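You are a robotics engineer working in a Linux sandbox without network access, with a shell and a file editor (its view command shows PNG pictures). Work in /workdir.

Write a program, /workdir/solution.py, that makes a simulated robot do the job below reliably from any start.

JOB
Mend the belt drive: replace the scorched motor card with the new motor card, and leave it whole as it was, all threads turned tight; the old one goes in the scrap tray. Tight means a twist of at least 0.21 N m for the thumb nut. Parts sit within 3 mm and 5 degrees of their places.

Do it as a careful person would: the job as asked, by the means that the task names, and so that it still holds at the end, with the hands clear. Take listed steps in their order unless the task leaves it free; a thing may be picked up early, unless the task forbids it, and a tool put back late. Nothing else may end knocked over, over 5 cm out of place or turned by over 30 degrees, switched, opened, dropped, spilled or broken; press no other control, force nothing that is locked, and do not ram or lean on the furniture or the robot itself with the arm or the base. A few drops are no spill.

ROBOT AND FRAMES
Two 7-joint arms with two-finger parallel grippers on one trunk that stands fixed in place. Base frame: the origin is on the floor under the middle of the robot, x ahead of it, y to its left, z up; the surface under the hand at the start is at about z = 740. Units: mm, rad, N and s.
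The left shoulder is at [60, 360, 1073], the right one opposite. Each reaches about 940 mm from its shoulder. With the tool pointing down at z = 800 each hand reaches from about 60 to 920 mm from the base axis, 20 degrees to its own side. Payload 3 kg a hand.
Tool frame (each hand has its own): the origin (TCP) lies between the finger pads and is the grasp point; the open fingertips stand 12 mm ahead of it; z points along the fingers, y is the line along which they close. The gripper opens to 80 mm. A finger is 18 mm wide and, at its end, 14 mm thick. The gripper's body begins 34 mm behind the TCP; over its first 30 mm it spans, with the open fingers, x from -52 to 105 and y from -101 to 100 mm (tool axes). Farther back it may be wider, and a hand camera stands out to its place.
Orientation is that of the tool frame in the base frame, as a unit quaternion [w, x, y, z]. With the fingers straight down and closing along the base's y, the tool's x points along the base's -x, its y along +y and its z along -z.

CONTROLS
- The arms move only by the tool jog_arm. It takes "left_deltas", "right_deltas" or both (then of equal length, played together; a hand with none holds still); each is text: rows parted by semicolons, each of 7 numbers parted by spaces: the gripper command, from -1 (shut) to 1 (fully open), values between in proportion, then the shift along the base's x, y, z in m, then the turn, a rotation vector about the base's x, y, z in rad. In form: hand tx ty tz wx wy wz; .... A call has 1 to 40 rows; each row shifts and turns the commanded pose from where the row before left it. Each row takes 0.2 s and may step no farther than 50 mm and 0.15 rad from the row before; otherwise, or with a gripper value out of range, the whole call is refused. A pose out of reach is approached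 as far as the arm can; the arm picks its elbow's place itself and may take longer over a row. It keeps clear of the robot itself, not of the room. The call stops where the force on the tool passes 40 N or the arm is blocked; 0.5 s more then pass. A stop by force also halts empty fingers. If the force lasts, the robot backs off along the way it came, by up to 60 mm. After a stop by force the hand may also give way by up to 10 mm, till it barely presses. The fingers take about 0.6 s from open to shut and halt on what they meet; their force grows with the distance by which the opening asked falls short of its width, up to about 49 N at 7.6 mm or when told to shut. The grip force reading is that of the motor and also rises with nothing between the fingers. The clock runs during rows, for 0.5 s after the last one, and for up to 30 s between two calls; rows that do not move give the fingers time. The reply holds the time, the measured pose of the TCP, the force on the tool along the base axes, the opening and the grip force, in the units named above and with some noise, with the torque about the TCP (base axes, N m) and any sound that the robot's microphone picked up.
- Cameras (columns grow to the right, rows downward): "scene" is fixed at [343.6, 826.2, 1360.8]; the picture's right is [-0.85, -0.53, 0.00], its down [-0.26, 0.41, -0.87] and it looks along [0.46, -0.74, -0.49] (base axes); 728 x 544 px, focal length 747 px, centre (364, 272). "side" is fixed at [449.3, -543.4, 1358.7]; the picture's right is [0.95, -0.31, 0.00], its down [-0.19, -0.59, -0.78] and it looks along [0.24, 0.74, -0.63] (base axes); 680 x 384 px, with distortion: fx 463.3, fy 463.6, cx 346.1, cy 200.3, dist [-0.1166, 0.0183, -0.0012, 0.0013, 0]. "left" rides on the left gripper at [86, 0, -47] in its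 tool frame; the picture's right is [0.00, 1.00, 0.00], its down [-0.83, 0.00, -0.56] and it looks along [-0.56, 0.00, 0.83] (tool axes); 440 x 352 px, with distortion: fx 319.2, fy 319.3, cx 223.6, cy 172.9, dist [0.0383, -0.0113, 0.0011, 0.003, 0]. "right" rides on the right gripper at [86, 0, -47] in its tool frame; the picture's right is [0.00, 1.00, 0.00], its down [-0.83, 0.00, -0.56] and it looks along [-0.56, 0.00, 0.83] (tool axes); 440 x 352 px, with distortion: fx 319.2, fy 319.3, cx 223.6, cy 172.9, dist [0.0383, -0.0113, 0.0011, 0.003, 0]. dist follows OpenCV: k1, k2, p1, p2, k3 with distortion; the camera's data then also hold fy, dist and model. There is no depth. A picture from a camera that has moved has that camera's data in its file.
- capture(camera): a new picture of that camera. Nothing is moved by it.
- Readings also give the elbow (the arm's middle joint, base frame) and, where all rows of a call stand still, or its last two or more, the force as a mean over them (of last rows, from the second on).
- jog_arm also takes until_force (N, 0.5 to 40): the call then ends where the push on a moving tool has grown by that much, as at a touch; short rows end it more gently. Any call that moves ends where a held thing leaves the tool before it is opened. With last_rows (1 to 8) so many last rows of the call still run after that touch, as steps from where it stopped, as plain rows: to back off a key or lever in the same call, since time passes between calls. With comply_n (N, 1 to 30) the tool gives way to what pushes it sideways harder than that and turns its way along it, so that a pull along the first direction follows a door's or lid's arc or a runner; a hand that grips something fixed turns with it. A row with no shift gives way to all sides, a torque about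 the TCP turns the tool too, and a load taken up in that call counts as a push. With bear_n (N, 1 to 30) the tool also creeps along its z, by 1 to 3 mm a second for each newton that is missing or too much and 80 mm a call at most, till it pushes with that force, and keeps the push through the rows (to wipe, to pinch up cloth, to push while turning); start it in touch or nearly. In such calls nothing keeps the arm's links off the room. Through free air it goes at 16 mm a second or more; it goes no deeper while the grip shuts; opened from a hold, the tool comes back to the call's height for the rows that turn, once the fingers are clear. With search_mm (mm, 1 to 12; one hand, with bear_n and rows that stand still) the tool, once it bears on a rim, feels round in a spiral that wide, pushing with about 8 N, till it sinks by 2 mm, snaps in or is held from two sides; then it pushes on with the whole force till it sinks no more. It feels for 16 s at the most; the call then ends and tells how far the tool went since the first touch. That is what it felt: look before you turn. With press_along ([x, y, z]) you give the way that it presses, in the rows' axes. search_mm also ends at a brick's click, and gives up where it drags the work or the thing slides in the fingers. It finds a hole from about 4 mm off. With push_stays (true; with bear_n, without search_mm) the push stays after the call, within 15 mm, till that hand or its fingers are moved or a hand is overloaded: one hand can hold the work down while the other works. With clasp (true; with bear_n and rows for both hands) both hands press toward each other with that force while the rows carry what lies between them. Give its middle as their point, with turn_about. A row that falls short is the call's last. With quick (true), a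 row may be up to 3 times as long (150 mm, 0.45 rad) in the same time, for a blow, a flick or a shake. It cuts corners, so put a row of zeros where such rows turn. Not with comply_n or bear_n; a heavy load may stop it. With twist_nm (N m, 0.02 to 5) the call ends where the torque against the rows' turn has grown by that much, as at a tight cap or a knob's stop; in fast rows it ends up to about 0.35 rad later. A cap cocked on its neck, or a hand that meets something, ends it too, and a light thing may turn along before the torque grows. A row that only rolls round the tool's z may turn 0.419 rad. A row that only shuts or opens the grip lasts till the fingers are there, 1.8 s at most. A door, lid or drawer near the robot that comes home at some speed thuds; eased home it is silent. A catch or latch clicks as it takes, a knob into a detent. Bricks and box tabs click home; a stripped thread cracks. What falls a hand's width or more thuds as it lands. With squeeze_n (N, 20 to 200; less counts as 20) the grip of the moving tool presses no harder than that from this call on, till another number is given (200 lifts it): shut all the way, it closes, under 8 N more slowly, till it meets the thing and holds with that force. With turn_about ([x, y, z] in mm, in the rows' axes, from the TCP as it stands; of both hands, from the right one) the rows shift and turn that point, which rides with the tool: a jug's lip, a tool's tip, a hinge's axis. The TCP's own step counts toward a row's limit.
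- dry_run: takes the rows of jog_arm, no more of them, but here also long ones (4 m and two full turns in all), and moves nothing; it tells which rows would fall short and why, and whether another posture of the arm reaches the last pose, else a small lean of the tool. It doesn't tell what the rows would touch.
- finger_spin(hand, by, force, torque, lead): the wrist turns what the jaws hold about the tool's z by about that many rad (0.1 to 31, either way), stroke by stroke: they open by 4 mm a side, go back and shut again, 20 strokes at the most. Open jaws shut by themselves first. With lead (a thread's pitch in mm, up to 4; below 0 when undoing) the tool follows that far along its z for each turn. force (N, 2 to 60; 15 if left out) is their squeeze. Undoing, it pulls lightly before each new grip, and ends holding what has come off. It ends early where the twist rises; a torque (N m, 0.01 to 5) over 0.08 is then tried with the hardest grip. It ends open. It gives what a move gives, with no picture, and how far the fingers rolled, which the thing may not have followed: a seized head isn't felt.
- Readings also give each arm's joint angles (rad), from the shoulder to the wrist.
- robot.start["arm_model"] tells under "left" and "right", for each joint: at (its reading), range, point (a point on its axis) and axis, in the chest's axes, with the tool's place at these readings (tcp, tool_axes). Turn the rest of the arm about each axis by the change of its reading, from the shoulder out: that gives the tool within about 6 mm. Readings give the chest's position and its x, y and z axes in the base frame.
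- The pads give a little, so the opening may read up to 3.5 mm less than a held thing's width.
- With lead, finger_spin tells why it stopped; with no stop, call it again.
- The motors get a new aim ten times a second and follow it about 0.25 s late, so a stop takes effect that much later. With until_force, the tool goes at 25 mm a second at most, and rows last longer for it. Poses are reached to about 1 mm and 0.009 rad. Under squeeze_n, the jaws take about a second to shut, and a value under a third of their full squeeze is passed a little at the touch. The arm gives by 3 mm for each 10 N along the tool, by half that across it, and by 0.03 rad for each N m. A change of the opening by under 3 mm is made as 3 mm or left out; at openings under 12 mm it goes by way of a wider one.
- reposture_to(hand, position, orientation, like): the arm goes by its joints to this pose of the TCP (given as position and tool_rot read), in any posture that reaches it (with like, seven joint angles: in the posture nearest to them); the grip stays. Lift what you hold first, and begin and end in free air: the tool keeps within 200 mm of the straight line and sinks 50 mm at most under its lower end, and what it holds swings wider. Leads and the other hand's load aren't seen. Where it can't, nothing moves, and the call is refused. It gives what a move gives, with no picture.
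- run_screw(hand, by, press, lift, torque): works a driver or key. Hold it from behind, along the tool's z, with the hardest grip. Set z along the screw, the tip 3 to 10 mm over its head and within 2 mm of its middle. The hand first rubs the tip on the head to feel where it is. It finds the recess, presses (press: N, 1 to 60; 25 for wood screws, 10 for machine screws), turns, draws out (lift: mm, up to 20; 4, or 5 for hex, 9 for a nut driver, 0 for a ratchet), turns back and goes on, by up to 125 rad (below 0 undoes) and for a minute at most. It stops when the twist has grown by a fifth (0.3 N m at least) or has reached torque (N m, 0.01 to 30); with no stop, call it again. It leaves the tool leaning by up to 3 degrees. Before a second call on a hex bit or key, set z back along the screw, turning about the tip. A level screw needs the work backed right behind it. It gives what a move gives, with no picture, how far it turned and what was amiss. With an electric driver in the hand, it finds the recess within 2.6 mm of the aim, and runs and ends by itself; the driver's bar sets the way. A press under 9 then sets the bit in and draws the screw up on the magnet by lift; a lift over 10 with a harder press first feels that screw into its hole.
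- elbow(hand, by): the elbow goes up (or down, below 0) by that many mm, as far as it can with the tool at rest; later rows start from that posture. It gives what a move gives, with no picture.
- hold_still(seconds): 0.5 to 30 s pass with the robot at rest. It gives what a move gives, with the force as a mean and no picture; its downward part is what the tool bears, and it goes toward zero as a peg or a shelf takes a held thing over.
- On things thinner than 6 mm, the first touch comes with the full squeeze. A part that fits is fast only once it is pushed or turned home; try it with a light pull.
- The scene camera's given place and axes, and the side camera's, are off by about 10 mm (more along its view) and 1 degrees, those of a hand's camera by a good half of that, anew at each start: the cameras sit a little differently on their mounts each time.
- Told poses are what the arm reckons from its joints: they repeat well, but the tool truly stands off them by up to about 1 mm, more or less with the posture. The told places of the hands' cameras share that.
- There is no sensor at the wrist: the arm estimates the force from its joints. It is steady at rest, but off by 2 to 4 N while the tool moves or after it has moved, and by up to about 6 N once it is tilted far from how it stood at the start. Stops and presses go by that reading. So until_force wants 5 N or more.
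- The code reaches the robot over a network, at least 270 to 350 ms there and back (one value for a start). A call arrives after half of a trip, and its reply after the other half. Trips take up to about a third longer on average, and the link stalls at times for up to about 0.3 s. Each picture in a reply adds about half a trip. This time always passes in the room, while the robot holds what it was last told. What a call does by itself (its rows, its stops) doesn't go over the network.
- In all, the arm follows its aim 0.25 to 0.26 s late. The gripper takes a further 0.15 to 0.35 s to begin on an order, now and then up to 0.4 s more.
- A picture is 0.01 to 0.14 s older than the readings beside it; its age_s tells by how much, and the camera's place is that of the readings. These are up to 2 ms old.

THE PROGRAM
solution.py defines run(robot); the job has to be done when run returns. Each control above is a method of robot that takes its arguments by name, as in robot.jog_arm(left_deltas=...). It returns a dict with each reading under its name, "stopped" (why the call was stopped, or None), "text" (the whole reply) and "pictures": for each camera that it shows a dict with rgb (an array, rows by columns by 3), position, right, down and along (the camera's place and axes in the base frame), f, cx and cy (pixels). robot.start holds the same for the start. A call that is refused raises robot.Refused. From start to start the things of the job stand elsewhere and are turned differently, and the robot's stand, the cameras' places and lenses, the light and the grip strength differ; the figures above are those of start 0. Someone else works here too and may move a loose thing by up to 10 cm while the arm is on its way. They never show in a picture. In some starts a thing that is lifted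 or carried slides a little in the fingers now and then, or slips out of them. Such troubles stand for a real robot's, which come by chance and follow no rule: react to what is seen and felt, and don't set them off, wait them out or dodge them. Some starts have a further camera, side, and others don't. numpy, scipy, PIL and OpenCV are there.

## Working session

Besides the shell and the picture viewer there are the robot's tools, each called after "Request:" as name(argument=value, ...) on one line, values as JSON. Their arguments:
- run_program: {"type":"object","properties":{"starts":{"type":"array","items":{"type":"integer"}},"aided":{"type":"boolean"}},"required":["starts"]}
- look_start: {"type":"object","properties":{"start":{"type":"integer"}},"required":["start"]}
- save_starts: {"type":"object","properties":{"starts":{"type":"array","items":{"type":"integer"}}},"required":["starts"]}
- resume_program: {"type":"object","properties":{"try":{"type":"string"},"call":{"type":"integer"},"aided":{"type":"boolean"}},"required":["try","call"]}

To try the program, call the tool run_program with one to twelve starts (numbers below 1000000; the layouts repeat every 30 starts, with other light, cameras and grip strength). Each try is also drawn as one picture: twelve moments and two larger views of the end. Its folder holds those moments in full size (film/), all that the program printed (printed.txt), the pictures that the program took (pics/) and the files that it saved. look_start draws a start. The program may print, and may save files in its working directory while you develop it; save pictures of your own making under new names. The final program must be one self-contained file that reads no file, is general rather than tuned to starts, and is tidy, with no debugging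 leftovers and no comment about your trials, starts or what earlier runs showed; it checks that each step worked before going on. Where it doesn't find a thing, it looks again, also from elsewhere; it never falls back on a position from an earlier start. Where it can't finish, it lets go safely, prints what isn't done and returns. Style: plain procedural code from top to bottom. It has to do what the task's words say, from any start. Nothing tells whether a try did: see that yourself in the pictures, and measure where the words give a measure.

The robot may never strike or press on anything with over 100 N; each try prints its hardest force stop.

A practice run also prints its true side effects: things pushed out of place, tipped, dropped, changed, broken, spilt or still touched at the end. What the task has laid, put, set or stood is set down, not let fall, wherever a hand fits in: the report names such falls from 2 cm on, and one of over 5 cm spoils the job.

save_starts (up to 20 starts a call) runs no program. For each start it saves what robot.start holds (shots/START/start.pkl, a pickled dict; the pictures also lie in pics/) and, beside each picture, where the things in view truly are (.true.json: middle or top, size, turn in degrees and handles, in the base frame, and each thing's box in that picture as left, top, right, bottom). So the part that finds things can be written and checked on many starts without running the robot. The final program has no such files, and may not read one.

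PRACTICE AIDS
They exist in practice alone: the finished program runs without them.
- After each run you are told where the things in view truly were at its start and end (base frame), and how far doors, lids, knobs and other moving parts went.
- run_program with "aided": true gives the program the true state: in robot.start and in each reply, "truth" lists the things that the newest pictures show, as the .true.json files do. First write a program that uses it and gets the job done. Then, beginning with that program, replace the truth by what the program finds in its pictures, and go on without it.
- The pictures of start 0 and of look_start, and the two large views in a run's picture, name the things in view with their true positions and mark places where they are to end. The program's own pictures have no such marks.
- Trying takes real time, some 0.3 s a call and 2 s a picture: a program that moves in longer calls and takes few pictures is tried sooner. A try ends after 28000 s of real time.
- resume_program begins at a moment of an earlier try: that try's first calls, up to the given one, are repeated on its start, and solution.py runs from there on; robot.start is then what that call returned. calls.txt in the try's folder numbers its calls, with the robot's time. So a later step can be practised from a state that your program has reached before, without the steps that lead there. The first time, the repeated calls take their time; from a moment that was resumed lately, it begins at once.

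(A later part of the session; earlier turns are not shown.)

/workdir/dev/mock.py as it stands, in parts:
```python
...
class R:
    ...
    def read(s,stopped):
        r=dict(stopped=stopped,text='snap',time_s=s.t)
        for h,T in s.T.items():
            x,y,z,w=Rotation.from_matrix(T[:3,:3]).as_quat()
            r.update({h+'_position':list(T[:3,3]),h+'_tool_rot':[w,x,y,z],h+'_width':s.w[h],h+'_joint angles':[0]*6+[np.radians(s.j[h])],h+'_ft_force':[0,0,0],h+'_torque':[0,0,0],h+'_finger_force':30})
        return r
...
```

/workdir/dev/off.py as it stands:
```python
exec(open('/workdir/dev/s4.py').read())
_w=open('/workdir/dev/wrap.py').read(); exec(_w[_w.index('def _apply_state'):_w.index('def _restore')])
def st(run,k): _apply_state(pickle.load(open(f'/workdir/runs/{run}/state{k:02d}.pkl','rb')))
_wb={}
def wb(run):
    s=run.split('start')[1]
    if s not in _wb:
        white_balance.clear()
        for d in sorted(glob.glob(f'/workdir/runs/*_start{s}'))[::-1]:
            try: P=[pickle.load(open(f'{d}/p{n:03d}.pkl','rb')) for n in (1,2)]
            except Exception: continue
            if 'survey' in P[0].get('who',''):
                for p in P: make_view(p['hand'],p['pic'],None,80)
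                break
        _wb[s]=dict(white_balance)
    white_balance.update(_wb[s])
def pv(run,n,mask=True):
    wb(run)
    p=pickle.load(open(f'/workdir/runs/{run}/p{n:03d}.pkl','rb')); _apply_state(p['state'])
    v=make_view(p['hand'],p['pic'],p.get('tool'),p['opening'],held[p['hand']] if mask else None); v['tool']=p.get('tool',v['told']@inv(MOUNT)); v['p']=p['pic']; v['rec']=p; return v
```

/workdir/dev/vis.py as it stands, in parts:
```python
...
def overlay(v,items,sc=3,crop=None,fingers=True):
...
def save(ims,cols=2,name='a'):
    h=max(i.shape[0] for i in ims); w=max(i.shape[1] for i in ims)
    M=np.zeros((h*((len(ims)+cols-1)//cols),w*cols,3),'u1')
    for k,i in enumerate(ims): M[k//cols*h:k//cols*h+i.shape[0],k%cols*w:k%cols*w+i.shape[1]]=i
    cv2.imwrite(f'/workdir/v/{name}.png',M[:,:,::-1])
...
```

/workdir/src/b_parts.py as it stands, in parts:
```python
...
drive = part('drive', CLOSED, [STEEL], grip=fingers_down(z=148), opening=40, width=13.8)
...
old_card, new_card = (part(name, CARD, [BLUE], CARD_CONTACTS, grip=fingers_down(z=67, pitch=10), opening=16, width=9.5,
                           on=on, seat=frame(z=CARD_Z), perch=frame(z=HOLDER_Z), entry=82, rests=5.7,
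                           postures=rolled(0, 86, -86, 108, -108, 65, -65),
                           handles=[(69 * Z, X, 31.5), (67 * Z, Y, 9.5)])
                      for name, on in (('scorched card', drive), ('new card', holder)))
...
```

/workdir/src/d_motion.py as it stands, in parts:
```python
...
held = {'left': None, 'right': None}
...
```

```bash
cd /workdir; grep -vE 'TRUE (scorched|drive|card|speed|brake|thumb|fan|scrap)' runs/031_start75/log.txt | sed -E 's/ Tz [-0-9.]+//; s/ j-?[0-9]+ -?[0-9]+ -?[0-9]+ -?[0-9]+//' | grep -vE 'go<settle|PIC' | cut -c1-190 | head -150
```

```text
#218 586/1114 l set_jaws<recover [835.3, 353.9, 977.2] y-87 l10 e 0.0 0.0 -0.1|0.0 0.0 0.0 F 0 0 -1 w 9.9 0.1 
==== STEP 0 fit_new_card  t=586 call=218
#219 591/1120 l go<travel<look_round [780.0, 354.2, 1007.1] y-0 l10 e 0.1 -0.2 0.5|-0.2 0.1 -0.0 F 0 1 1 w 80.1 0.1 
#221 594/1125 l go<travel<look_round [816.0, 302.6, 1006.2] y69 l10 e 0.2 0.2 -0.4|0.3 0.4 -0.1 F 1 1 -0 w 80.1 0.0 
#223 599/1132 l go<travel<look_round [815.9, 405.1, 1006.9] y-71 l10 e -0.7 -0.8 0.3|-0.0 0.4 -0.1 F 1 1 -1 w 80.1 0.0 
   locate new card 3 7 0.68 (849.5 321.5 741.3|89.9 -0.0 -86.0)
     TRUE motor card [813.0, 324.0, 758.0] -90.0 110 [737.0, 778.0]
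   locate new card 3 8 0.66 (841.9 320.6 746.3|90.5 0.0 -22.0)
     TRUE motor card [813.0, 324.0, 758.0] -90.0 110 [737.0, 778.0]
   rescue new card ('left', 'pinch', '(780.7 321.6 754.0|-0.1 0.0 180.0)', 31.5, 'target', '(764.0 620.9 741.3|0.0 0.0 86.0)', 'tool', '(764.0 552.0 754.0|90.0 0.0 180.0)')
#225 635/1207 l go<travel<rescue [781.4, 322.1, 843.7] y-180 l0 e 0.7 0.5 -0.3|0.0 0.1 0.3 F -2 1 1 w 80.1 0.1 
#226 637/1210 l go<descend<rescue [780.2, 321.3, 813.8] y-180 l0 e -0.5 -0.3 -0.2|0.0 -0.0 -0.2 F 1 1 -0 w 43.9 0.1 
#228 642/1217 l feel<sink<descend [780.9, 322.3, 754.6] y-180 l0 e 0.2 0.8 0.6|0.0 0.0 -0.0 F 0 1 0 w 43.9 0.1 
   close-up new card 0.34 0.71
#230 644/1222 l set_jaws<grasp<rescue [780.9, 322.4, 754.7] y-180 l0 e 0.0 0.1 0.1|0.0 0.0 0.2 F -1 1 1 w 31.2 38.6 
   took new card (849.5 321.5 741.3|-90.1 0.0 86.0) [-0.24  0.    0.7   0.   -0.    0.  ]
#231 646/1225 l feel<lift<rescue [780.6, 322.1, 774.9] y-180 l0 e -0.3 -0.3 0.2|0.0 0.0 0.1 F 0 2 -1 w 31.2 38.4 
#232 649/1231 l go<lift<rescue [780.9, 322.1, 934.9] y-180 l0 e 0.3 0.0 -0.1|0.0 0.0 -0.1 F 1 1 -1 w 31.2 39.4 
#233 651/1233 l go<travel<lower [776.6, 380.4, 934.7] y-157 l0 e 12.6 -171.9 -0.3|-0.3 -0.3 -66.6 F 1 1 0 w 0.0 28.6 ['heard: thud', 'stopped in row 4 (left hand): the held thing left the to
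!!!! Setback: the new card slipped out of the fingers.
#234 652/1235 l set_jaws<recover [776.6, 380.4, 934.7] y-157 l0 e 0.0 0.0 0.0|0.1 0.0 -0.1 F 0 1 -0 w 9.9 0.0 
#235 659/1243 l go<travel<look_round [750.9, 390.3, 1006.9] y3 l10 e -0.5 -0.5 0.3|0.2 -0.2 0.4 F -0 2 -0 w 80.1 0.0 
#237 662/1249 l go<travel<look_round [790.0, 341.4, 1006.6] y73 l10 e 0.1 0.7 -0.0|-0.1 0.2 -0.0 F 0 0 0 w 80.1 0.1 
#239 668/1256 l go<travel<look_round [785.5, 443.6, 1006.1] y-68 l10 e 0.2 -0.5 -0.5|0.2 0.4 -0.3 F -1 0 -2 w 80.1 0.1 
   locate new card 3 7 0.69 (870.4 355.5 748.1|88.8 0.1 -76.4)
     TRUE motor card [836.0, 359.0, 765.0] -91.0 90 [760.0, 770.0]
   locate new card 3 8 0.60 (869.2 355.3 745.2|89.4 0.0 -45.0)
     TRUE motor card [836.0, 359.0, 765.0] -91.0 90 [760.0, 770.0]
   rescue new card ('left', 'pinch', '(803.3 356.9 768.5|-1.2 0.0 179.9)', 31.5, 'target', '(764.0 620.9 741.3|0.0 0.0 86.0)', 'tool', '(764.0 551.4 750.1|90.0 -9.6 -180.0)')
#241 703/1342 l go<travel<rescue [802.9, 357.1, 858.9] y-181 l0 e -0.4 0.2 0.4|-0.2 0.3 0.1 F 1 1 0 w 80.1 0.0 
#242 705/1345 l go<descend<rescue [803.5, 357.0, 828.4] y-181 l0 e 0.2 0.1 -0.1|0.0 -0.3 -0.0 F 1 1 -0 w 43.9 0.1 
#244 710/1350 l feel<sink<descend [803.4, 356.9, 768.2] y-181 l0 e -0.1 0.0 -0.3|0.0 0.0 0.0 F 1 1 -0 w 43.9 0.1 
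   close-up new card 0.46 0.72
#246 712/1354 l set_jaws<grasp<rescue [803.5, 356.8, 768.4] y-181 l0 e 0.1 -0.1 0.2|0.1 -0.1 -0.0 F 1 1 0 w 31.2 39.0 
   took new card (870.4 355.5 748.1|-91.2 -0.1 76.4) [-0.18  0.   -0.08  0.    0.23  0.  ]
#247 714/1359 l feel<lift<rescue [803.2, 356.9, 788.2] y-181 l0 e -0.3 0.1 -0.2|-0.1 0.1 0.1 F 1 1 -0 w 31.2 39.2 
#248 717/1364 l go<lift<rescue [803.1, 357.2, 935.0] y-181 l0 e -0.1 0.3 0.0|-0.0 0.0 -0.1 F -0 1 -2 w 31.2 39.0 
#249 721/1372 l go<travel<lower [764.4, 551.1, 934.9] y-91 l10 e 0.4 -0.4 0.2|0.2 -0.2 -0.6 F 1 1 0 w 31.2 39.0 
#251 728/1384 l feel<sink<lower [764.3, 551.7, 753.6] y-90 l10 e 0.3 0.2 5.6|-0.0 0.0 -0.0 F 1 0 1 w 31.2 39.1 ['stopped in row 18 (left hand): FORCE, as far along as t']
#252 730/1389 l feel<sink<lower [764.4, 551.7, 753.6] y-90 l9 e 0.1 0.0 5.6|-0.2 -0.0 0.0 F 1 0 1 w 31.2 38.7 ['stopped in row 7 (left hand): FORCE, as far along as th']
#253 731/1391 l set_jaws<let_go<put [764.3, 552.0, 753.6] y-90 l9 e -0.1 0.3 0.0|-0.3 -0.2 -0.0 F 1 2 0 w 36.4 0.0 
#254 733/1393 l go<let_go<put [764.3, 552.0, 792.8] y-90 l9 e 0.0 0.0 -0.8|0.0 0.0 -0.0 F 1 0 0 w 36.4 0.1 
#255 735/1395 l go<travel<look_round [763.7, 551.4, 935.5] y-90 l9 e -0.6 -0.6 0.8|0.0 0.0 -0.0 F -0 0 -2 w 36.4 0.0 
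#256 740/1400 l go<travel<look_round [712.1, 568.8, 1006.8] y18 l10 e 0.5 0.4 0.2|-0.2 0.2 0.1 F 0 1 -1 w 79.6 0.0 
#258 743/1405 l go<travel<look_round [762.3, 530.2, 1006.6] y88 l10 e 0.4 0.1 -0.0|0.4 -0.1 -0.1 F 0 2 -0 w 79.6 0.0 
#260 749/1412 l go<travel<look_round [729.8, 628.4, 1006.6] y-52 l10 e -0.5 -0.3 -0.0|0.3 -0.2 -0.1 F 0 1 0 w 79.6 0.0 
   locate new card 3 7 0.63 (763.0 615.0 741.3|0.1 0.0 86.0)
     TRUE motor card [763.0, 588.0, 743.0] 0.0 86 [736.0, 751.0]
   locate new card 3 8 0.45 (743.0 564.5 765.7|3.8 22.0 0.0)
     TRUE motor card [763.0, 588.0, 743.0] 0.0 86 [736.0, 751.0]
   rescue new card ('left', 'pinch', '(763.1 546.1 756.9|90.1 -30.0 -180.0)', 31.5, 'target', '(624.6 62.2 773.0|89.4 0.0 0.0)', 'tool', '(613.8 62.3 842.8|179.4 56.0 180.0)')
#262 782/1485 l go<travel<rescue [763.7, 546.2, 846.9] y-90 l30 e 0.6 0.1 0.0|0.3 0.3 -0.1 F 1 2 -1 w 79.6 0.0 
#263 784/1488 l go<descend<rescue [763.0, 546.0, 818.3] y-90 l30 e -0.1 -0.1 1.4|-0.1 -0.1 0.0 F 2 2 1 w 43.7 0.1 
#265 789/1494 l feel<sink<descend [762.5, 545.9, 757.3] y-90 l30 e -0.5 -0.3 0.4|0.0 -0.0 0.0 F 0 2 -0 w 43.7 0.1 
   close-up new card 0.59 0.92
#267 791/1497 l set_jaws<grasp<rescue [762.5, 545.9, 757.3] y-90 l30 e 0.0 0.0 0.0|0.0 0.0 0.0 F 0 1 0 w 30.7 38.9 
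   took new card (763.0 615.0 741.3|0.1 -0.0 86.0) [0.01 0.   0.48 0.   0.   0.  ]
#268 793/1501 l feel<lift<rescue [763.0, 546.7, 777.0] y-90 l30 e 0.5 0.8 -0.3|-0.1 0.1 0.0 F 2 1 -2 w 30.7 39.1 
#269 796/1505 l go<lift<rescue [762.4, 546.0, 931.8] y-90 l30 e -0.6 -0.7 0.1|0.0 -0.2 -0.0 F 1 -0 -3 w 30.7 39.1 
#270 801/1517 l go<travel<lower [613.4, 62.6, 980.2] y-1 l56 e -0.0 0.2 0.2|-0.1 0.2 -0.2 F 3 1 -0 w 30.7 39.1 
   grasp new card [ 0.27  0.11  0.15 -0.02  2.21  0.53] ['0.72', '0.72', '0.61', '0.40'] (621.2 63.0 909.7|89.0 -0.3 2.4)
     TRUE motor card [624.0, 63.0, 938.0] 89.0 1 [901.0, 974.0]
#275 813/1541 l feel<sink<lower [614.0, 61.6, 884.2] y-1 l58 e -0.2 -0.9 37.4|0.3 -0.3 -0.1 F 2 -0 0 w 30.7 38.9 ['stopped in row 29 (left hand): FORCE, as far along as t']
#276 815/1545 l feel<sink<lower [613.5, 62.1, 884.3] y-1 l58 e -0.5 0.5 37.5|-0.4 -0.1 -0.1 F 2 1 1 w 30.7 39.5 ['stopped in row 5 (left hand): FORCE, as far along as th']
#277 817/1549 l go<lower<put [614.4, 61.8, 924.4] y0 l58 e 0.6 -0.4 -0.7|-0.1 -0.1 -0.0 F 2 0 -1 w 30.7 38.4 
   grasp new card [-0.87 -0.06 -0.19 -0.04  3.66  0.66] ['0.73', '0.73', '0.62', '0.37'] (623.9 61.6 855.2|89.3 0.0 1.3)
     TRUE motor card [627.0, 62.0, 883.0] 89.0 2 [846.0, 919.0]
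#283 829/1572 l feel<sink<lower [613.8, 62.0, 884.4] y0 l60 e -0.1 0.2 38.8|-0.1 0.0 0.1 F 2 2 3 w 30.7 38.7 ['stopped in row 28 (left hand): FORCE, as far along as t']
#284 830/1577 l feel<sink<lower [613.5, 62.0, 884.4] y0 l60 e -0.3 0.0 38.8|-0.0 -0.0 0.0 F 0 2 2 w 30.7 38.9 ['stopped in row 5 (left hand): FORCE, as far along as th']
#285 832/1581 l go<lower<put [613.6, 62.5, 923.5] y0 l60 e 0.0 0.1 -0.4|-0.2 -0.2 -0.1 F 3 0 -0 w 30.7 39.0 
   grasp new card [-0.5   0.09  0.09 -0.03  2.92  0.64] ['0.68', '0.69', '0.57', '0.37'] (625.9 62.2 854.3|89.4 0.2 -1.0)
     TRUE motor card [627.0, 63.0, 882.0] 89.0 4 [846.0, 919.0]
#288 838/1593 l feel<sink<lower [614.0, 63.2, 902.0] y-0 l59 e 0.2 -0.4 55.9|0.4 -0.3 0.1 F 2 2 1 w 30.7 39.3 ['stopped in row 18 (left hand): FORCE, as far along as t']
#289 840/1597 l feel<sink<lower [613.8, 63.0, 901.7] y-0 l59 e -0.2 -0.2 55.6|0.3 -0.1 -0.1 F 1 2 2 w 30.7 38.9 ['stopped in row 5 (left hand): FORCE, as far along as th']
#290 842/1601 l go<lower<put [613.6, 64.4, 924.7] y1 l59 e 0.1 0.9 0.3|-0.5 0.4 0.3 F 2 0 -1 w 30.7 38.9 
   grasp new card [-0.48 -0.03  0.24 -0.07  3.45  0.75] ['0.72', '0.71', '0.60', '0.38'] (623.8 63.8 855.1|89.7 0.4 0.9)
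     TRUE motor card [626.0, 64.0, 883.0] 90.0 2 [846.0, 919.0]
#296 854/1625 l feel<sink<lower [612.7, 60.9, 884.4] y0 l60 e -0.2 -0.7 38.2|-0.3 -0.3 -0.0 F 1 1 1 w 30.7 39.4 ['stopped in row 29 (left hand): FORCE, as far along as t']
#297 856/1629 l feel<sink<lower [612.6, 60.8, 884.2] y0 l60 e -0.1 -0.1 38.0|0.0 0.0 -0.0 F 0 1 1 w 30.7 39.5 ['stopped in row 5 (left hand): FORCE, as far along as th']
#298 858/1633 l go<lower<put [613.8, 61.7, 924.8] y-0 l59 e 0.4 0.5 0.3|0.3 0.2 -0.1 F 0 1 -0 w 30.7 39.1 
   grasp new card [-0.1  -0.21 -0.87  0.02  3.48  0.57] ['0.73', '0.73', '0.58', '0.32'] (623.6 61.5 855.5|89.4 -0.1 0.2)
     TRUE motor card [627.0, 62.0, 883.0] 89.0 2 [847.0, 920.0]
#304 868/1652 l feel<sink<lower [612.7, 61.8, 901.4] y0 l60 e -0.3 -0.5 55.5|0.1 -0.3 0.1 F 0 1 2 w 30.7 38.8 ['stopped in row 18 (left hand): FORCE, as far along as t']
#305 870/1656 l feel<sink<lower [612.8, 61.8, 901.3] y0 l59 e 0.1 0.0 55.4|-0.1 0.5 -0.1 F 2 -0 2 w 30.7 39.0 ['stopped in row 6 (left hand): FORCE, as far along as th']
#306 872/1660 l go<lower<put [613.3, 63.2, 924.3] y0 l59 e -0.0 0.6 0.1|-0.1 -0.0 -0.1 F 3 3 -1 w 30.7 38.9 
   grasp new card [-0.2   0.06 -0.12 -0.18  3.06  0.97] ['0.68', '0.68', '0.60', '0.38'] (624.6 63.5 854.9|89.3 -0.3 -0.4)
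     TRUE motor card [626.0, 64.0, 883.0] 90.0 3 [846.0, 920.0]
#309 880/1676 l feel<sink<lower [615.3, 62.0, 884.2] y0 l59 e 0.4 -0.2 38.0|0.1 0.0 0.1 F 1 2 2 w 30.7 39.3 ['stopped in row 28 (left hand): FORCE, as far along as t']
#310 882/1680 l feel<sink<lower [615.1, 62.1, 884.2] y0 l59 e -0.2 0.1 38.0|-0.0 0.0 0.0 F 2 2 2 w 30.7 39.1 ['stopped in row 5 (left hand): FORCE, as far along as th']
#311 884/1684 l go<lower<put [615.2, 62.8, 924.5] y0 l59 e 0.2 0.5 -0.0|-0.2 -0.0 -0.1 F 2 2 -1 w 30.7 39.1 
   grasp new card [-0.07 -0.25 -1.75  0.03  3.45  1.05] ['0.73', '0.73', '0.59', '0.38'] (624.1 62.1 855.6|89.1 0.3 0.4)
     TRUE motor card [627.0, 63.0, 883.0] 90.0 2 [847.0, 919.0]
#314 890/1695 l feel<sink<lower [614.1, 63.2, 901.4] y0 l60 e -0.4 -0.3 55.9|0.2 -0.1 -0.1 F 2 2 2 w 30.7 39.1 ['stopped in row 18 (left hand): FORCE, as far along as t']
#315 892/1699 l feel<sink<lower [614.1, 63.0, 901.3] y1 l59 e 0.0 -0.2 55.8|-0.3 0.3 -0.0 F 3 2 1 w 30.7 39.0 ['stopped in row 6 (left hand): FORCE, as far along as th']
#316 893/1702 l go<lower<put [614.6, 63.2, 923.7] y1 l59 e 0.1 -0.2 -0.1|-0.2 0.0 0.2 F 1 1 -1 w 30.7 39.0 
   grasp new card [-0.74 -0.08 -0.7  -0.08  4.41  1.43] ['0.71', '0.73', '0.60', '0.34'] (624.0 63.3 854.8|89.5 -0.2 1.0)
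     TRUE motor card [628.0, 64.0, 882.0] 90.0 2 [846.0, 919.0]
#320 903/1719 l feel<sink<lower [614.3, 61.8, 883.9] y1 l60 e -0.7 -0.1 38.4|-0.2 0.0 0.0 F 1 2 2 w 30.7 39.1 ['stopped in row 28 (left hand): FORCE, as far along as t']
#321 905/1723 l feel<sink<lower [614.1, 62.0, 883.8] y1 l60 e -0.2 0.2 38.3|0.1 -0.2 -0.1 F 1 2 2 w 30.7 39.2 ['stopped in row 5 (left hand): FORCE, as far along as th']
#322 906/1726 l go<lower<put [616.0, 61.2, 923.8] y1 l60 e 1.1 -0.3 0.0|0.3 0.2 -0.0 F 3 2 0 w 30.7 39.4 
   grasp new card [-1.79  0.03  1.7  -0.2   4.7   1.15] ['0.72', '0.72', '0.62', '0.37'] (628.5 61.3 854.7|89.6 -0.1 0.5)
     TRUE motor card [629.0, 62.0, 883.0] 90.0 3 [846.0, 919.0]
#325 917/1742 l feel<sink<lower [610.5, 61.4, 863.0] y1 l61 e -0.3 -0.4 17.3|-0.0 0.0 0.0 F 1 2 2 w 30.7 38.7 ['stopped in row 40 (left hand): FORCE, as far along as t']
#326 920/1747 l feel<sink<lower [611.1, 61.4, 858.2] y1 l61 e 0.6 0.0 12.5|0.1 -0.0 -0.1 F 4 1 1 w 30.7 39.1 ['stopped in row 9 (left hand): FORCE, as far along as th']
#327 922/1752 l go<lower<put [610.0, 61.5, 924.2] y1 l61 e -0.6 0.0 0.2|-0.2 -0.2 0.1 F 2 1 -1 w 30.7 38.7 
   grasp new card [-3.31 -0.04  3.65 -0.19  7.25  0.59] ['0.67', '0.68', '0.58', '0.44'] (622.8 60.6 855.2|89.9 0.7 2.3)
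     TRUE motor card [624.0, 61.0, 883.0] 89.0 3 [846.0, 920.0]
#330 928/1761 l feel<sink<lower [610.0, 63.4, 901.1] y-0 l64 e 0.4 0.3 56.0|0.1 -0.1 -0.1 F 2 1 1 w 30.7 39.2 ['stopped in row 17 (left hand): FORCE, as far along as t']
#331 930/1765 l feel<sink<lower [609.9, 63.2, 900.7] y-0 l63 e -0.1 -0.2 55.6|0.2 0.4 -0.0 F 1 2 1 w 30.7 39.5 ['stopped in row 5 (left hand): FORCE, as far along as th']
#332 932/1768 l go<lower<put [610.0, 63.5, 923.4] y0 l63 e 0.1 0.2 -0.0|-0.4 0.1 0.2 F 1 1 -1 w 30.7 38.7 
   grasp new card [-0.94  0.16  0.54 -0.16  4.46  0.81] ['0.75', '0.72', '0.62', '0.58'] (625.0 63.3 854.8|89.6 0.2 -2.7)
     TRUE motor card [625.0, 64.0, 883.0] 89.0 5 [847.0, 919.0]
#336 939/1782 l feel<sink<lower [613.1, 61.9, 901.5] y1 l60 e 0.3 -0.4 55.6|0.3 0.0 0.0 F 2 1 1 w 30.7 38.6 ['stopped in row 18 (left hand): FORCE, as far along as t']
#337 941/1786 l feel<sink<lower [612.7, 62.4, 901.2] y1 l60 e -0.4 0.5 55.3|0.3 0.0 0.0 F 2 0 1 w 30.7 39.1 ['stopped in row 4 (left hand): FORCE, as far along as th']
#338 942/1789 l go<lower<put [613.2, 62.3, 924.0] y2 l60 e 0.3 0.4 -0.2|-0.4 0.1 0.3 F 3 1 -1 w 30.7 38.9 
   grasp new card [-2.05 -0.16  1.53 -0.02  5.77  0.93] ['0.72', '0.72', '0.58', '0.51'] (624.7 61.9 855.0|91.1 0.4 1.4)
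     TRUE motor card [626.0, 63.0, 883.0] 91.0 2 [847.0, 920.0]
#343 953/1810 l feel<sink<lower [611.2, 62.3, 883.2] y-1 l62 e -0.2 -0.9 37.8|0.3 -0.2 -0.1 F 3 1 -0 w 30.7 38.8 ['stopped in row 29 (left hand): FORCE, as far along as t']
#344 956/1814 l feel<sink<lower [611.0, 62.3, 883.2] y-1 l62 e -0.2 0.0 37.8|0.0 0.0 -0.0 F 4 0 1 w 30.7 38.6 ['stopped in row 6 (left hand): FORCE, as far along as th']
#345 958/1818 l go<lower<put [611.8, 63.3, 923.5] y-1 l62 e 0.3 0.5 -0.2|-0.2 0.0 0.1 F 1 1 -1 w 30.7 39.1 
   grasp new card [-0.38  0.22 -0.77 -0.1   3.48  0.95] ['0.70', '0.66', '0.58', '0.51'] (624.9 63.0 854.9|88.1 0.1 -2.3)
     TRUE motor card [626.0, 63.0, 883.0] 88.0 3 [847.0, 919.0]
#350 966/1835 l feel<sink<lower [614.5, 64.4, 901.1] y-0 l60 e 0.3 -0.5 55.4|0.3 -0.3 -0.1 F 1 2 -1 w 30.7 39.1 ['stopped in row 18 (left hand): FORCE, as far along as t']
#351 968/1839 l feel<sink<lower [614.5, 64.7, 901.5] y-0 l59 e 0.0 0.3 55.8|-0.3 0.3 -0.0 F 1 0 2 w 30.7 38.8 ['stopped in row 3 (left hand): FORCE, as far along as th']
#352 970/1842 l go<lower<put [613.9, 64.6, 923.7] y1 l59 e -0.4 0.1 -0.3|-0.2 0.0 0.3 F 1 2 0 w 30.7 39.0 
   grasp new card [-0.22 -0.02 -0.77 -0.02  4.1   0.99] ['0.71', '0.71', '0.63', '0.38'] (623.3 64.3 854.4|89.7 0.2 0.7)
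     TRUE motor card [626.0, 65.0, 882.0] 90.0 1 [846.0, 919.0]
#357 978/1859 l feel<sink<lower [614.2, 60.2, 901.9] y1 l60 e -0.1 0.3 56.0|-0.2 0.3 0.0 F 1 1 2 w 30.7 38.5 ['stopped in row 17 (left hand): FORCE, as far along as t']
#358 980/1865 l feel<sink<lower [614.1, 59.6, 900.0] y1 l60 e -0.1 -0.6 54.1|-0.1 -0.2 -0.1 F 3 0 2 w 30.7 39.0 ['stopped in row 8 (left hand): FORCE, as far along as th']
#359 982/1869 l go<lower<put [614.3, 59.6, 923.6] y0 l60 e -0.1 -0.4 -0.6|0.3 0.2 -0.1 F 2 1 -1 w 30.7 38.5 
   grasp new card [-2.21  0.14  1.59 -0.04  6.02 -0.26] ['0.70', '0.70', '0.58', '0.24'] (625.0 58.8 854.6|90.0 0.7 2.1)
     TRUE motor card [627.0, 60.0, 883.0] 89.0 2 [846.0, 920.0]
#365 993/1890 l feel<sink<lower [609.0, 63.0, 900.2] y-1 l62 e 0.2 0.4 54.9|0.4 -0.1 0.1 F 2 1 2 w 30.7 38.9 ['stopped in row 18 (left hand): FORCE, as far along as t']
#366 995/1895 l feel<sink<lower [608.2, 62.4, 899.1] y-2 l62 e -0.8 -0.6 53.8|0.2 -0.0 -0.0 F 1 -1 1 w 30.7 38.9 ['stopped in row 8 (left hand): FORCE, as far along as th']
#367 997/1898 l go<lower<put [609.3, 62.4, 923.4] y-1 l62 e 0.3 0.1 -0.2|-0.4 0.3 0.1 F 4 0 -0 w 30.7 39.2 
   grasp new card [-0.79 -0.17 -1.78 -0.01  4.02  0.74] ['0.71', '0.74', '0.62', '0.55'] (621.0 62.6 855.5|89.0 -0.5 -1.7)
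     TRUE motor card [623.0, 63.0, 884.0] 89.0 3 [847.0, 921.0]
#373 1007/1918 l feel<sink<lower [616.9, 63.1, 900.8] y0 l61 e -0.3 0.5 55.9|0.5 -0.1 0.1 F 2 1 1 w 30.7 39.2 ['stopped in row 17 (left hand): FORCE, as far along as t']
#374 1009/1922 l feel<sink<lower [616.9, 62.4, 900.0] y-0 l60 e -0.0 -0.7 55.1|0.2 0.1 -0.1 F 2 -0 1 w 30.7 39.5 ['stopped in row 7 (left hand): FORCE, as far along as th']
#375 1011/1926 l go<lower<put [616.8, 62.6, 923.3] y1 l60 e -0.6 0.1 0.1|-0.5 0.3 0.2 F 2 1 -1 w 30.7 39.1 
   grasp new card [-2.46 -0.11  0.43 -0.17  6.03  1.16] ['0.69', '0.68', '0.58', '0.41'] (626.4 62.3 855.1|89.5 0.1 2.3)
     TRUE motor card [630.0, 63.0, 883.0] 90.0 1 [847.0, 919.0]
#380 1020/1944 l feel<sink<lower [610.7, 63.7, 900.5] y0 l62 e 0.3 -0.3 56.0|0.2 0.3 -0.1 F 3 2 3 w 30.7 38.8 ['stopped in row 18 (left hand): FORCE, as far along as t']
#381 1022/1948 l feel<sink<lower [611.0, 63.6, 900.2] y0 l62 e 0.3 -0.1 55.7|0.2 0.2 -0.0 F 3 1 1 w 30.7 38.8 ['stopped in row 6 (left hand): FORCE, as far along as th']
#382 1023/1952 l go<lower<put [610.3, 64.4, 922.6] y1 l62 e -0.3 0.3 -0.2|-0.1 0.0 -0.1 F 4 2 0 w 30.7 38.9 
   grasp new card [-1.42 -0.46 -1.49  0.04  5.06  1.22] ['0.71', '0.72', '0.59', '0.52'] (621.6 63.6 855.0|89.1 0.2 -1.0)
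     TRUE motor card [624.0, 65.0, 883.0] 90.0 4 [846.0, 919.0]
#386 1032/1970 l feel<sink<lower [616.0, 61.3, 886.2] y1 l61 e -0.2 0.4 41.7|-0.2 0.0 0.0 F 1 -0 2 w 30.7 39.4 ['stopped in row 27 (left hand): FORCE, as far along as t']
#387 1034/1975 l feel<sink<lower [615.9, 61.7, 885.8] y1 l61 e -0.1 0.4 41.3|-0.2 -0.2 0.0 F 2 1 1 w 30.7 39.0 ['stopped in row 6 (left hand): FORCE, as far along as th']
#388 1036/1979 l go<lower<put [616.3, 60.5, 922.9] y0 l61 e 0.2 -0.6 0.1|0.4 0.4 -0.4 F 2 1 -0 w 30.7 39.4 
```

```bash
cd /workdir; grep -E 'PIC' runs/031_start75/log.txt | sed -n '12,40p' | cut -c1-60 | tr '\n' ';'; grep -vE 'TRUE (scorched|drive|card|speed|brake|thumb|fan|scrap)' runs/031_start75/log.txt | sed -E 's/ Tz [-0-9.]+//; s/ j-?[0-9]+ -?[0-9]+ -?[0-9]+ -?[0-9]+//' | tail -26 | cut -c1-170; python - <<'E'
exec(open('/workdir/dev/off.py').read())
ims=[]
for n in (13,14,15,21):
    v=pv('031_start75',n,False); h=held['left']
    p2=pv('031_start75',n+1,False); h=held['left']
    T=v['tool']@h['grasp']
    ims.append(overlay(v,[(new_card['all_round'],T),(drive['shape'],drive['pose'])],2))
save(ims,2)
E
```

```text
#266 PIC 12 left descend<rescue<make_ready;#271 PIC 13 left measure_grasp<lower<put;#278 PIC 14 left measure_grasp<lower<put;#286 PIC 15 left measure_grasp<lower<put;#291 PIC 16 left measure_grasp<lower<put;#299 PIC 17 left measure_grasp<lower<put;#307 PIC 18 left measure_grasp<lower<put;#312 PIC 19 left measure_grasp<lower<put;#317 PIC 20 left measure_grasp<lower<put;#323 PIC 21 left measure_grasp<lower<put;#328 PIC 22 left measure_grasp<lower<put;#333 PIC 23 left measure_grasp<lower<put;#339 PIC 24 left measure_grasp<lower<put;#346 PIC 25 left measure_grasp<lower<put;#353 PIC 26 left measure_grasp<lower<put;#360 PIC 27 left measure_grasp<lower<put;#368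 PIC 28 left measure_grasp<lower<put;#376 PIC 29 left measure_grasp<lower<put;#383 PIC 30 left measure_grasp<lower<put;#389 PIC 31 left measure_grasp<lower<put;#403 PIC 32 left inspect<check_seated<fit_new_card;#405 PIC 33 left inspect<look_over;#388 1036/1979 l go<lower<put [616.3, 60.5, 922.9] y0 l61 e 0.2 -0.6 0.1|0.4 0.4 -0.4 F 2 1 -0 w 30.7 39.4 
#389 PIC 31 left measure_grasp<lower<put
   grasp new card [ 3.11 -0.14 -1.45  0.11  6.01 -0.05] ['0.35', '0.35', '0.71', '0.60'] (622.7 59.4 850.9|89.7 0.8 1.3)
     TRUE motor card [628.0, 60.0, 879.0] 90.0 1 [842.0, 915.0]
#390 1038/1983 l go<settle<lower [615.2, 60.5, 926.8] y-0 l62 e 0.3 -0.3 -0.0|0.1 -0.3 0.4 F 2 2 1 w 30.7 38.9 
#391 1039/1986 l go<settle<lower [614.5, 61.0, 926.7] y-1 l62 e -0.4 0.2 -0.1|0.0 0.2 -0.1 F 2 2 -1 w 30.7 39.6 
#392 1048/2004 l feel<sink<lower [614.2, 61.1, 863.5] y-1 l62 e -0.3 0.1 15.0|0.1 -0.0 -0.1 F 2 0 0 w 30.7 38.8 
#393 1050/2009 l feel<sink<lower [614.3, 61.5, 858.9] y-1 l62 e -0.2 0.5 10.4|0.1 -0.0 0.1 F 2 2 1 w 30.7 38.8 ['stopped in row 5 (left hand): FORCE, as far along as th']
#394 1054/2018 l feel<sink<lower [613.8, 60.9, 849.7] y-1 l62 e -0.5 -0.6 1.2|-0.1 0.0 -0.1 F 2 1 1 w 30.7 39.1 ['stopped in row 14 (left hand): FORCE, as far along as t'
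#395 1055/2021 l set_jaws<let_go<put [615.0, 60.7, 849.5] y-1 l62 e 1.2 -0.2 -0.2|-0.0 0.0 -0.2 F 1 2 -1 w 36.7 0.1 
#396 1057/2024 l go<let_go<put [614.5, 61.4, 889.3] y-1 l62 e -0.5 0.7 -0.2|0.0 0.1 0.2 F 2 -1 2 w 36.7 0.0 
#397 1058/2026 l go<travel<fit_new_card [614.5, 60.9, 987.0] y-1 l62 e -0.0 -0.5 0.6|0.0 0.1 0.0 F 1 1 -1 w 36.7 0.0 
#398 1064/2034 l go<travel<fit_new_card [624.8, 62.6, 859.5] y-91 l0 e 0.2 0.4 0.1|-0.3 0.0 -0.1 F 1 0 1 w 0.0 30.2 
#399 1071/2046 l feel<fit_new_card [624.9, 62.1, 839.4] y-91 l0 e 0.1 -0.5 18.0|0.2 -0.0 0.0 F 0 0 2 w 0.0 29.8 ['heard: snap', 'stopped in row 30 (left hand): FORCE, as 
#400 1073/2050 l go<fit_new_card [624.3, 62.8, 878.6] y-91 l0 e -0.3 0.6 -0.8|-0.3 0.0 -0.1 F -0 2 0 w 0.0 30.0 
#401 1074/2052 l go<travel<inspect [623.7, 62.4, 935.1] y-91 l0 e -0.6 -0.4 0.1|0.0 -0.0 -0.0 F 0 1 -1 w 0.0 30.0 
#402 1076/2055 l go<travel<inspect [625.5, 62.7, 934.4] y-90 l10 e 0.9 0.5 -0.2|0.3 0.3 0.2 F 2 -0 -1 w 80.1 0.0 
#403 PIC 32 left inspect<check_seated<fit_new_card
   recognise drive True (624.6 60.7 740.0|-90.4 0.0 0.0) edge 0.64 like 0.58 share 1.00
   seated new card None [ 0.13 -0.18  1.27 -0.21 -1.08 -0.03] 0.80
     TRUE motor card [625.0, 62.0, 791.0] 89.0 0 [755.0, 827.0]
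#404 1080/2061 l go<travel<inspect [594.0, 76.7, 995.9] y-28 l10 e -0.1 -0.2 0.5|-0.2 -0.3 0.2 F -0 1 1 w 80.1 0.1 
#405 PIC 33 left inspect<look_over
   recognise drive True (624.3 60.6 740.0|-90.5 0.0 0.0) edge 0.71 like 0.64 share 1.00
     TRUE motor card [625.0, 62.0, 791.0] 89.0 0 [755.0, 827.0]
     TRUE loupe [610.0, -730.0, 767.0] -90.0 0 [740.0, 795.0]
```

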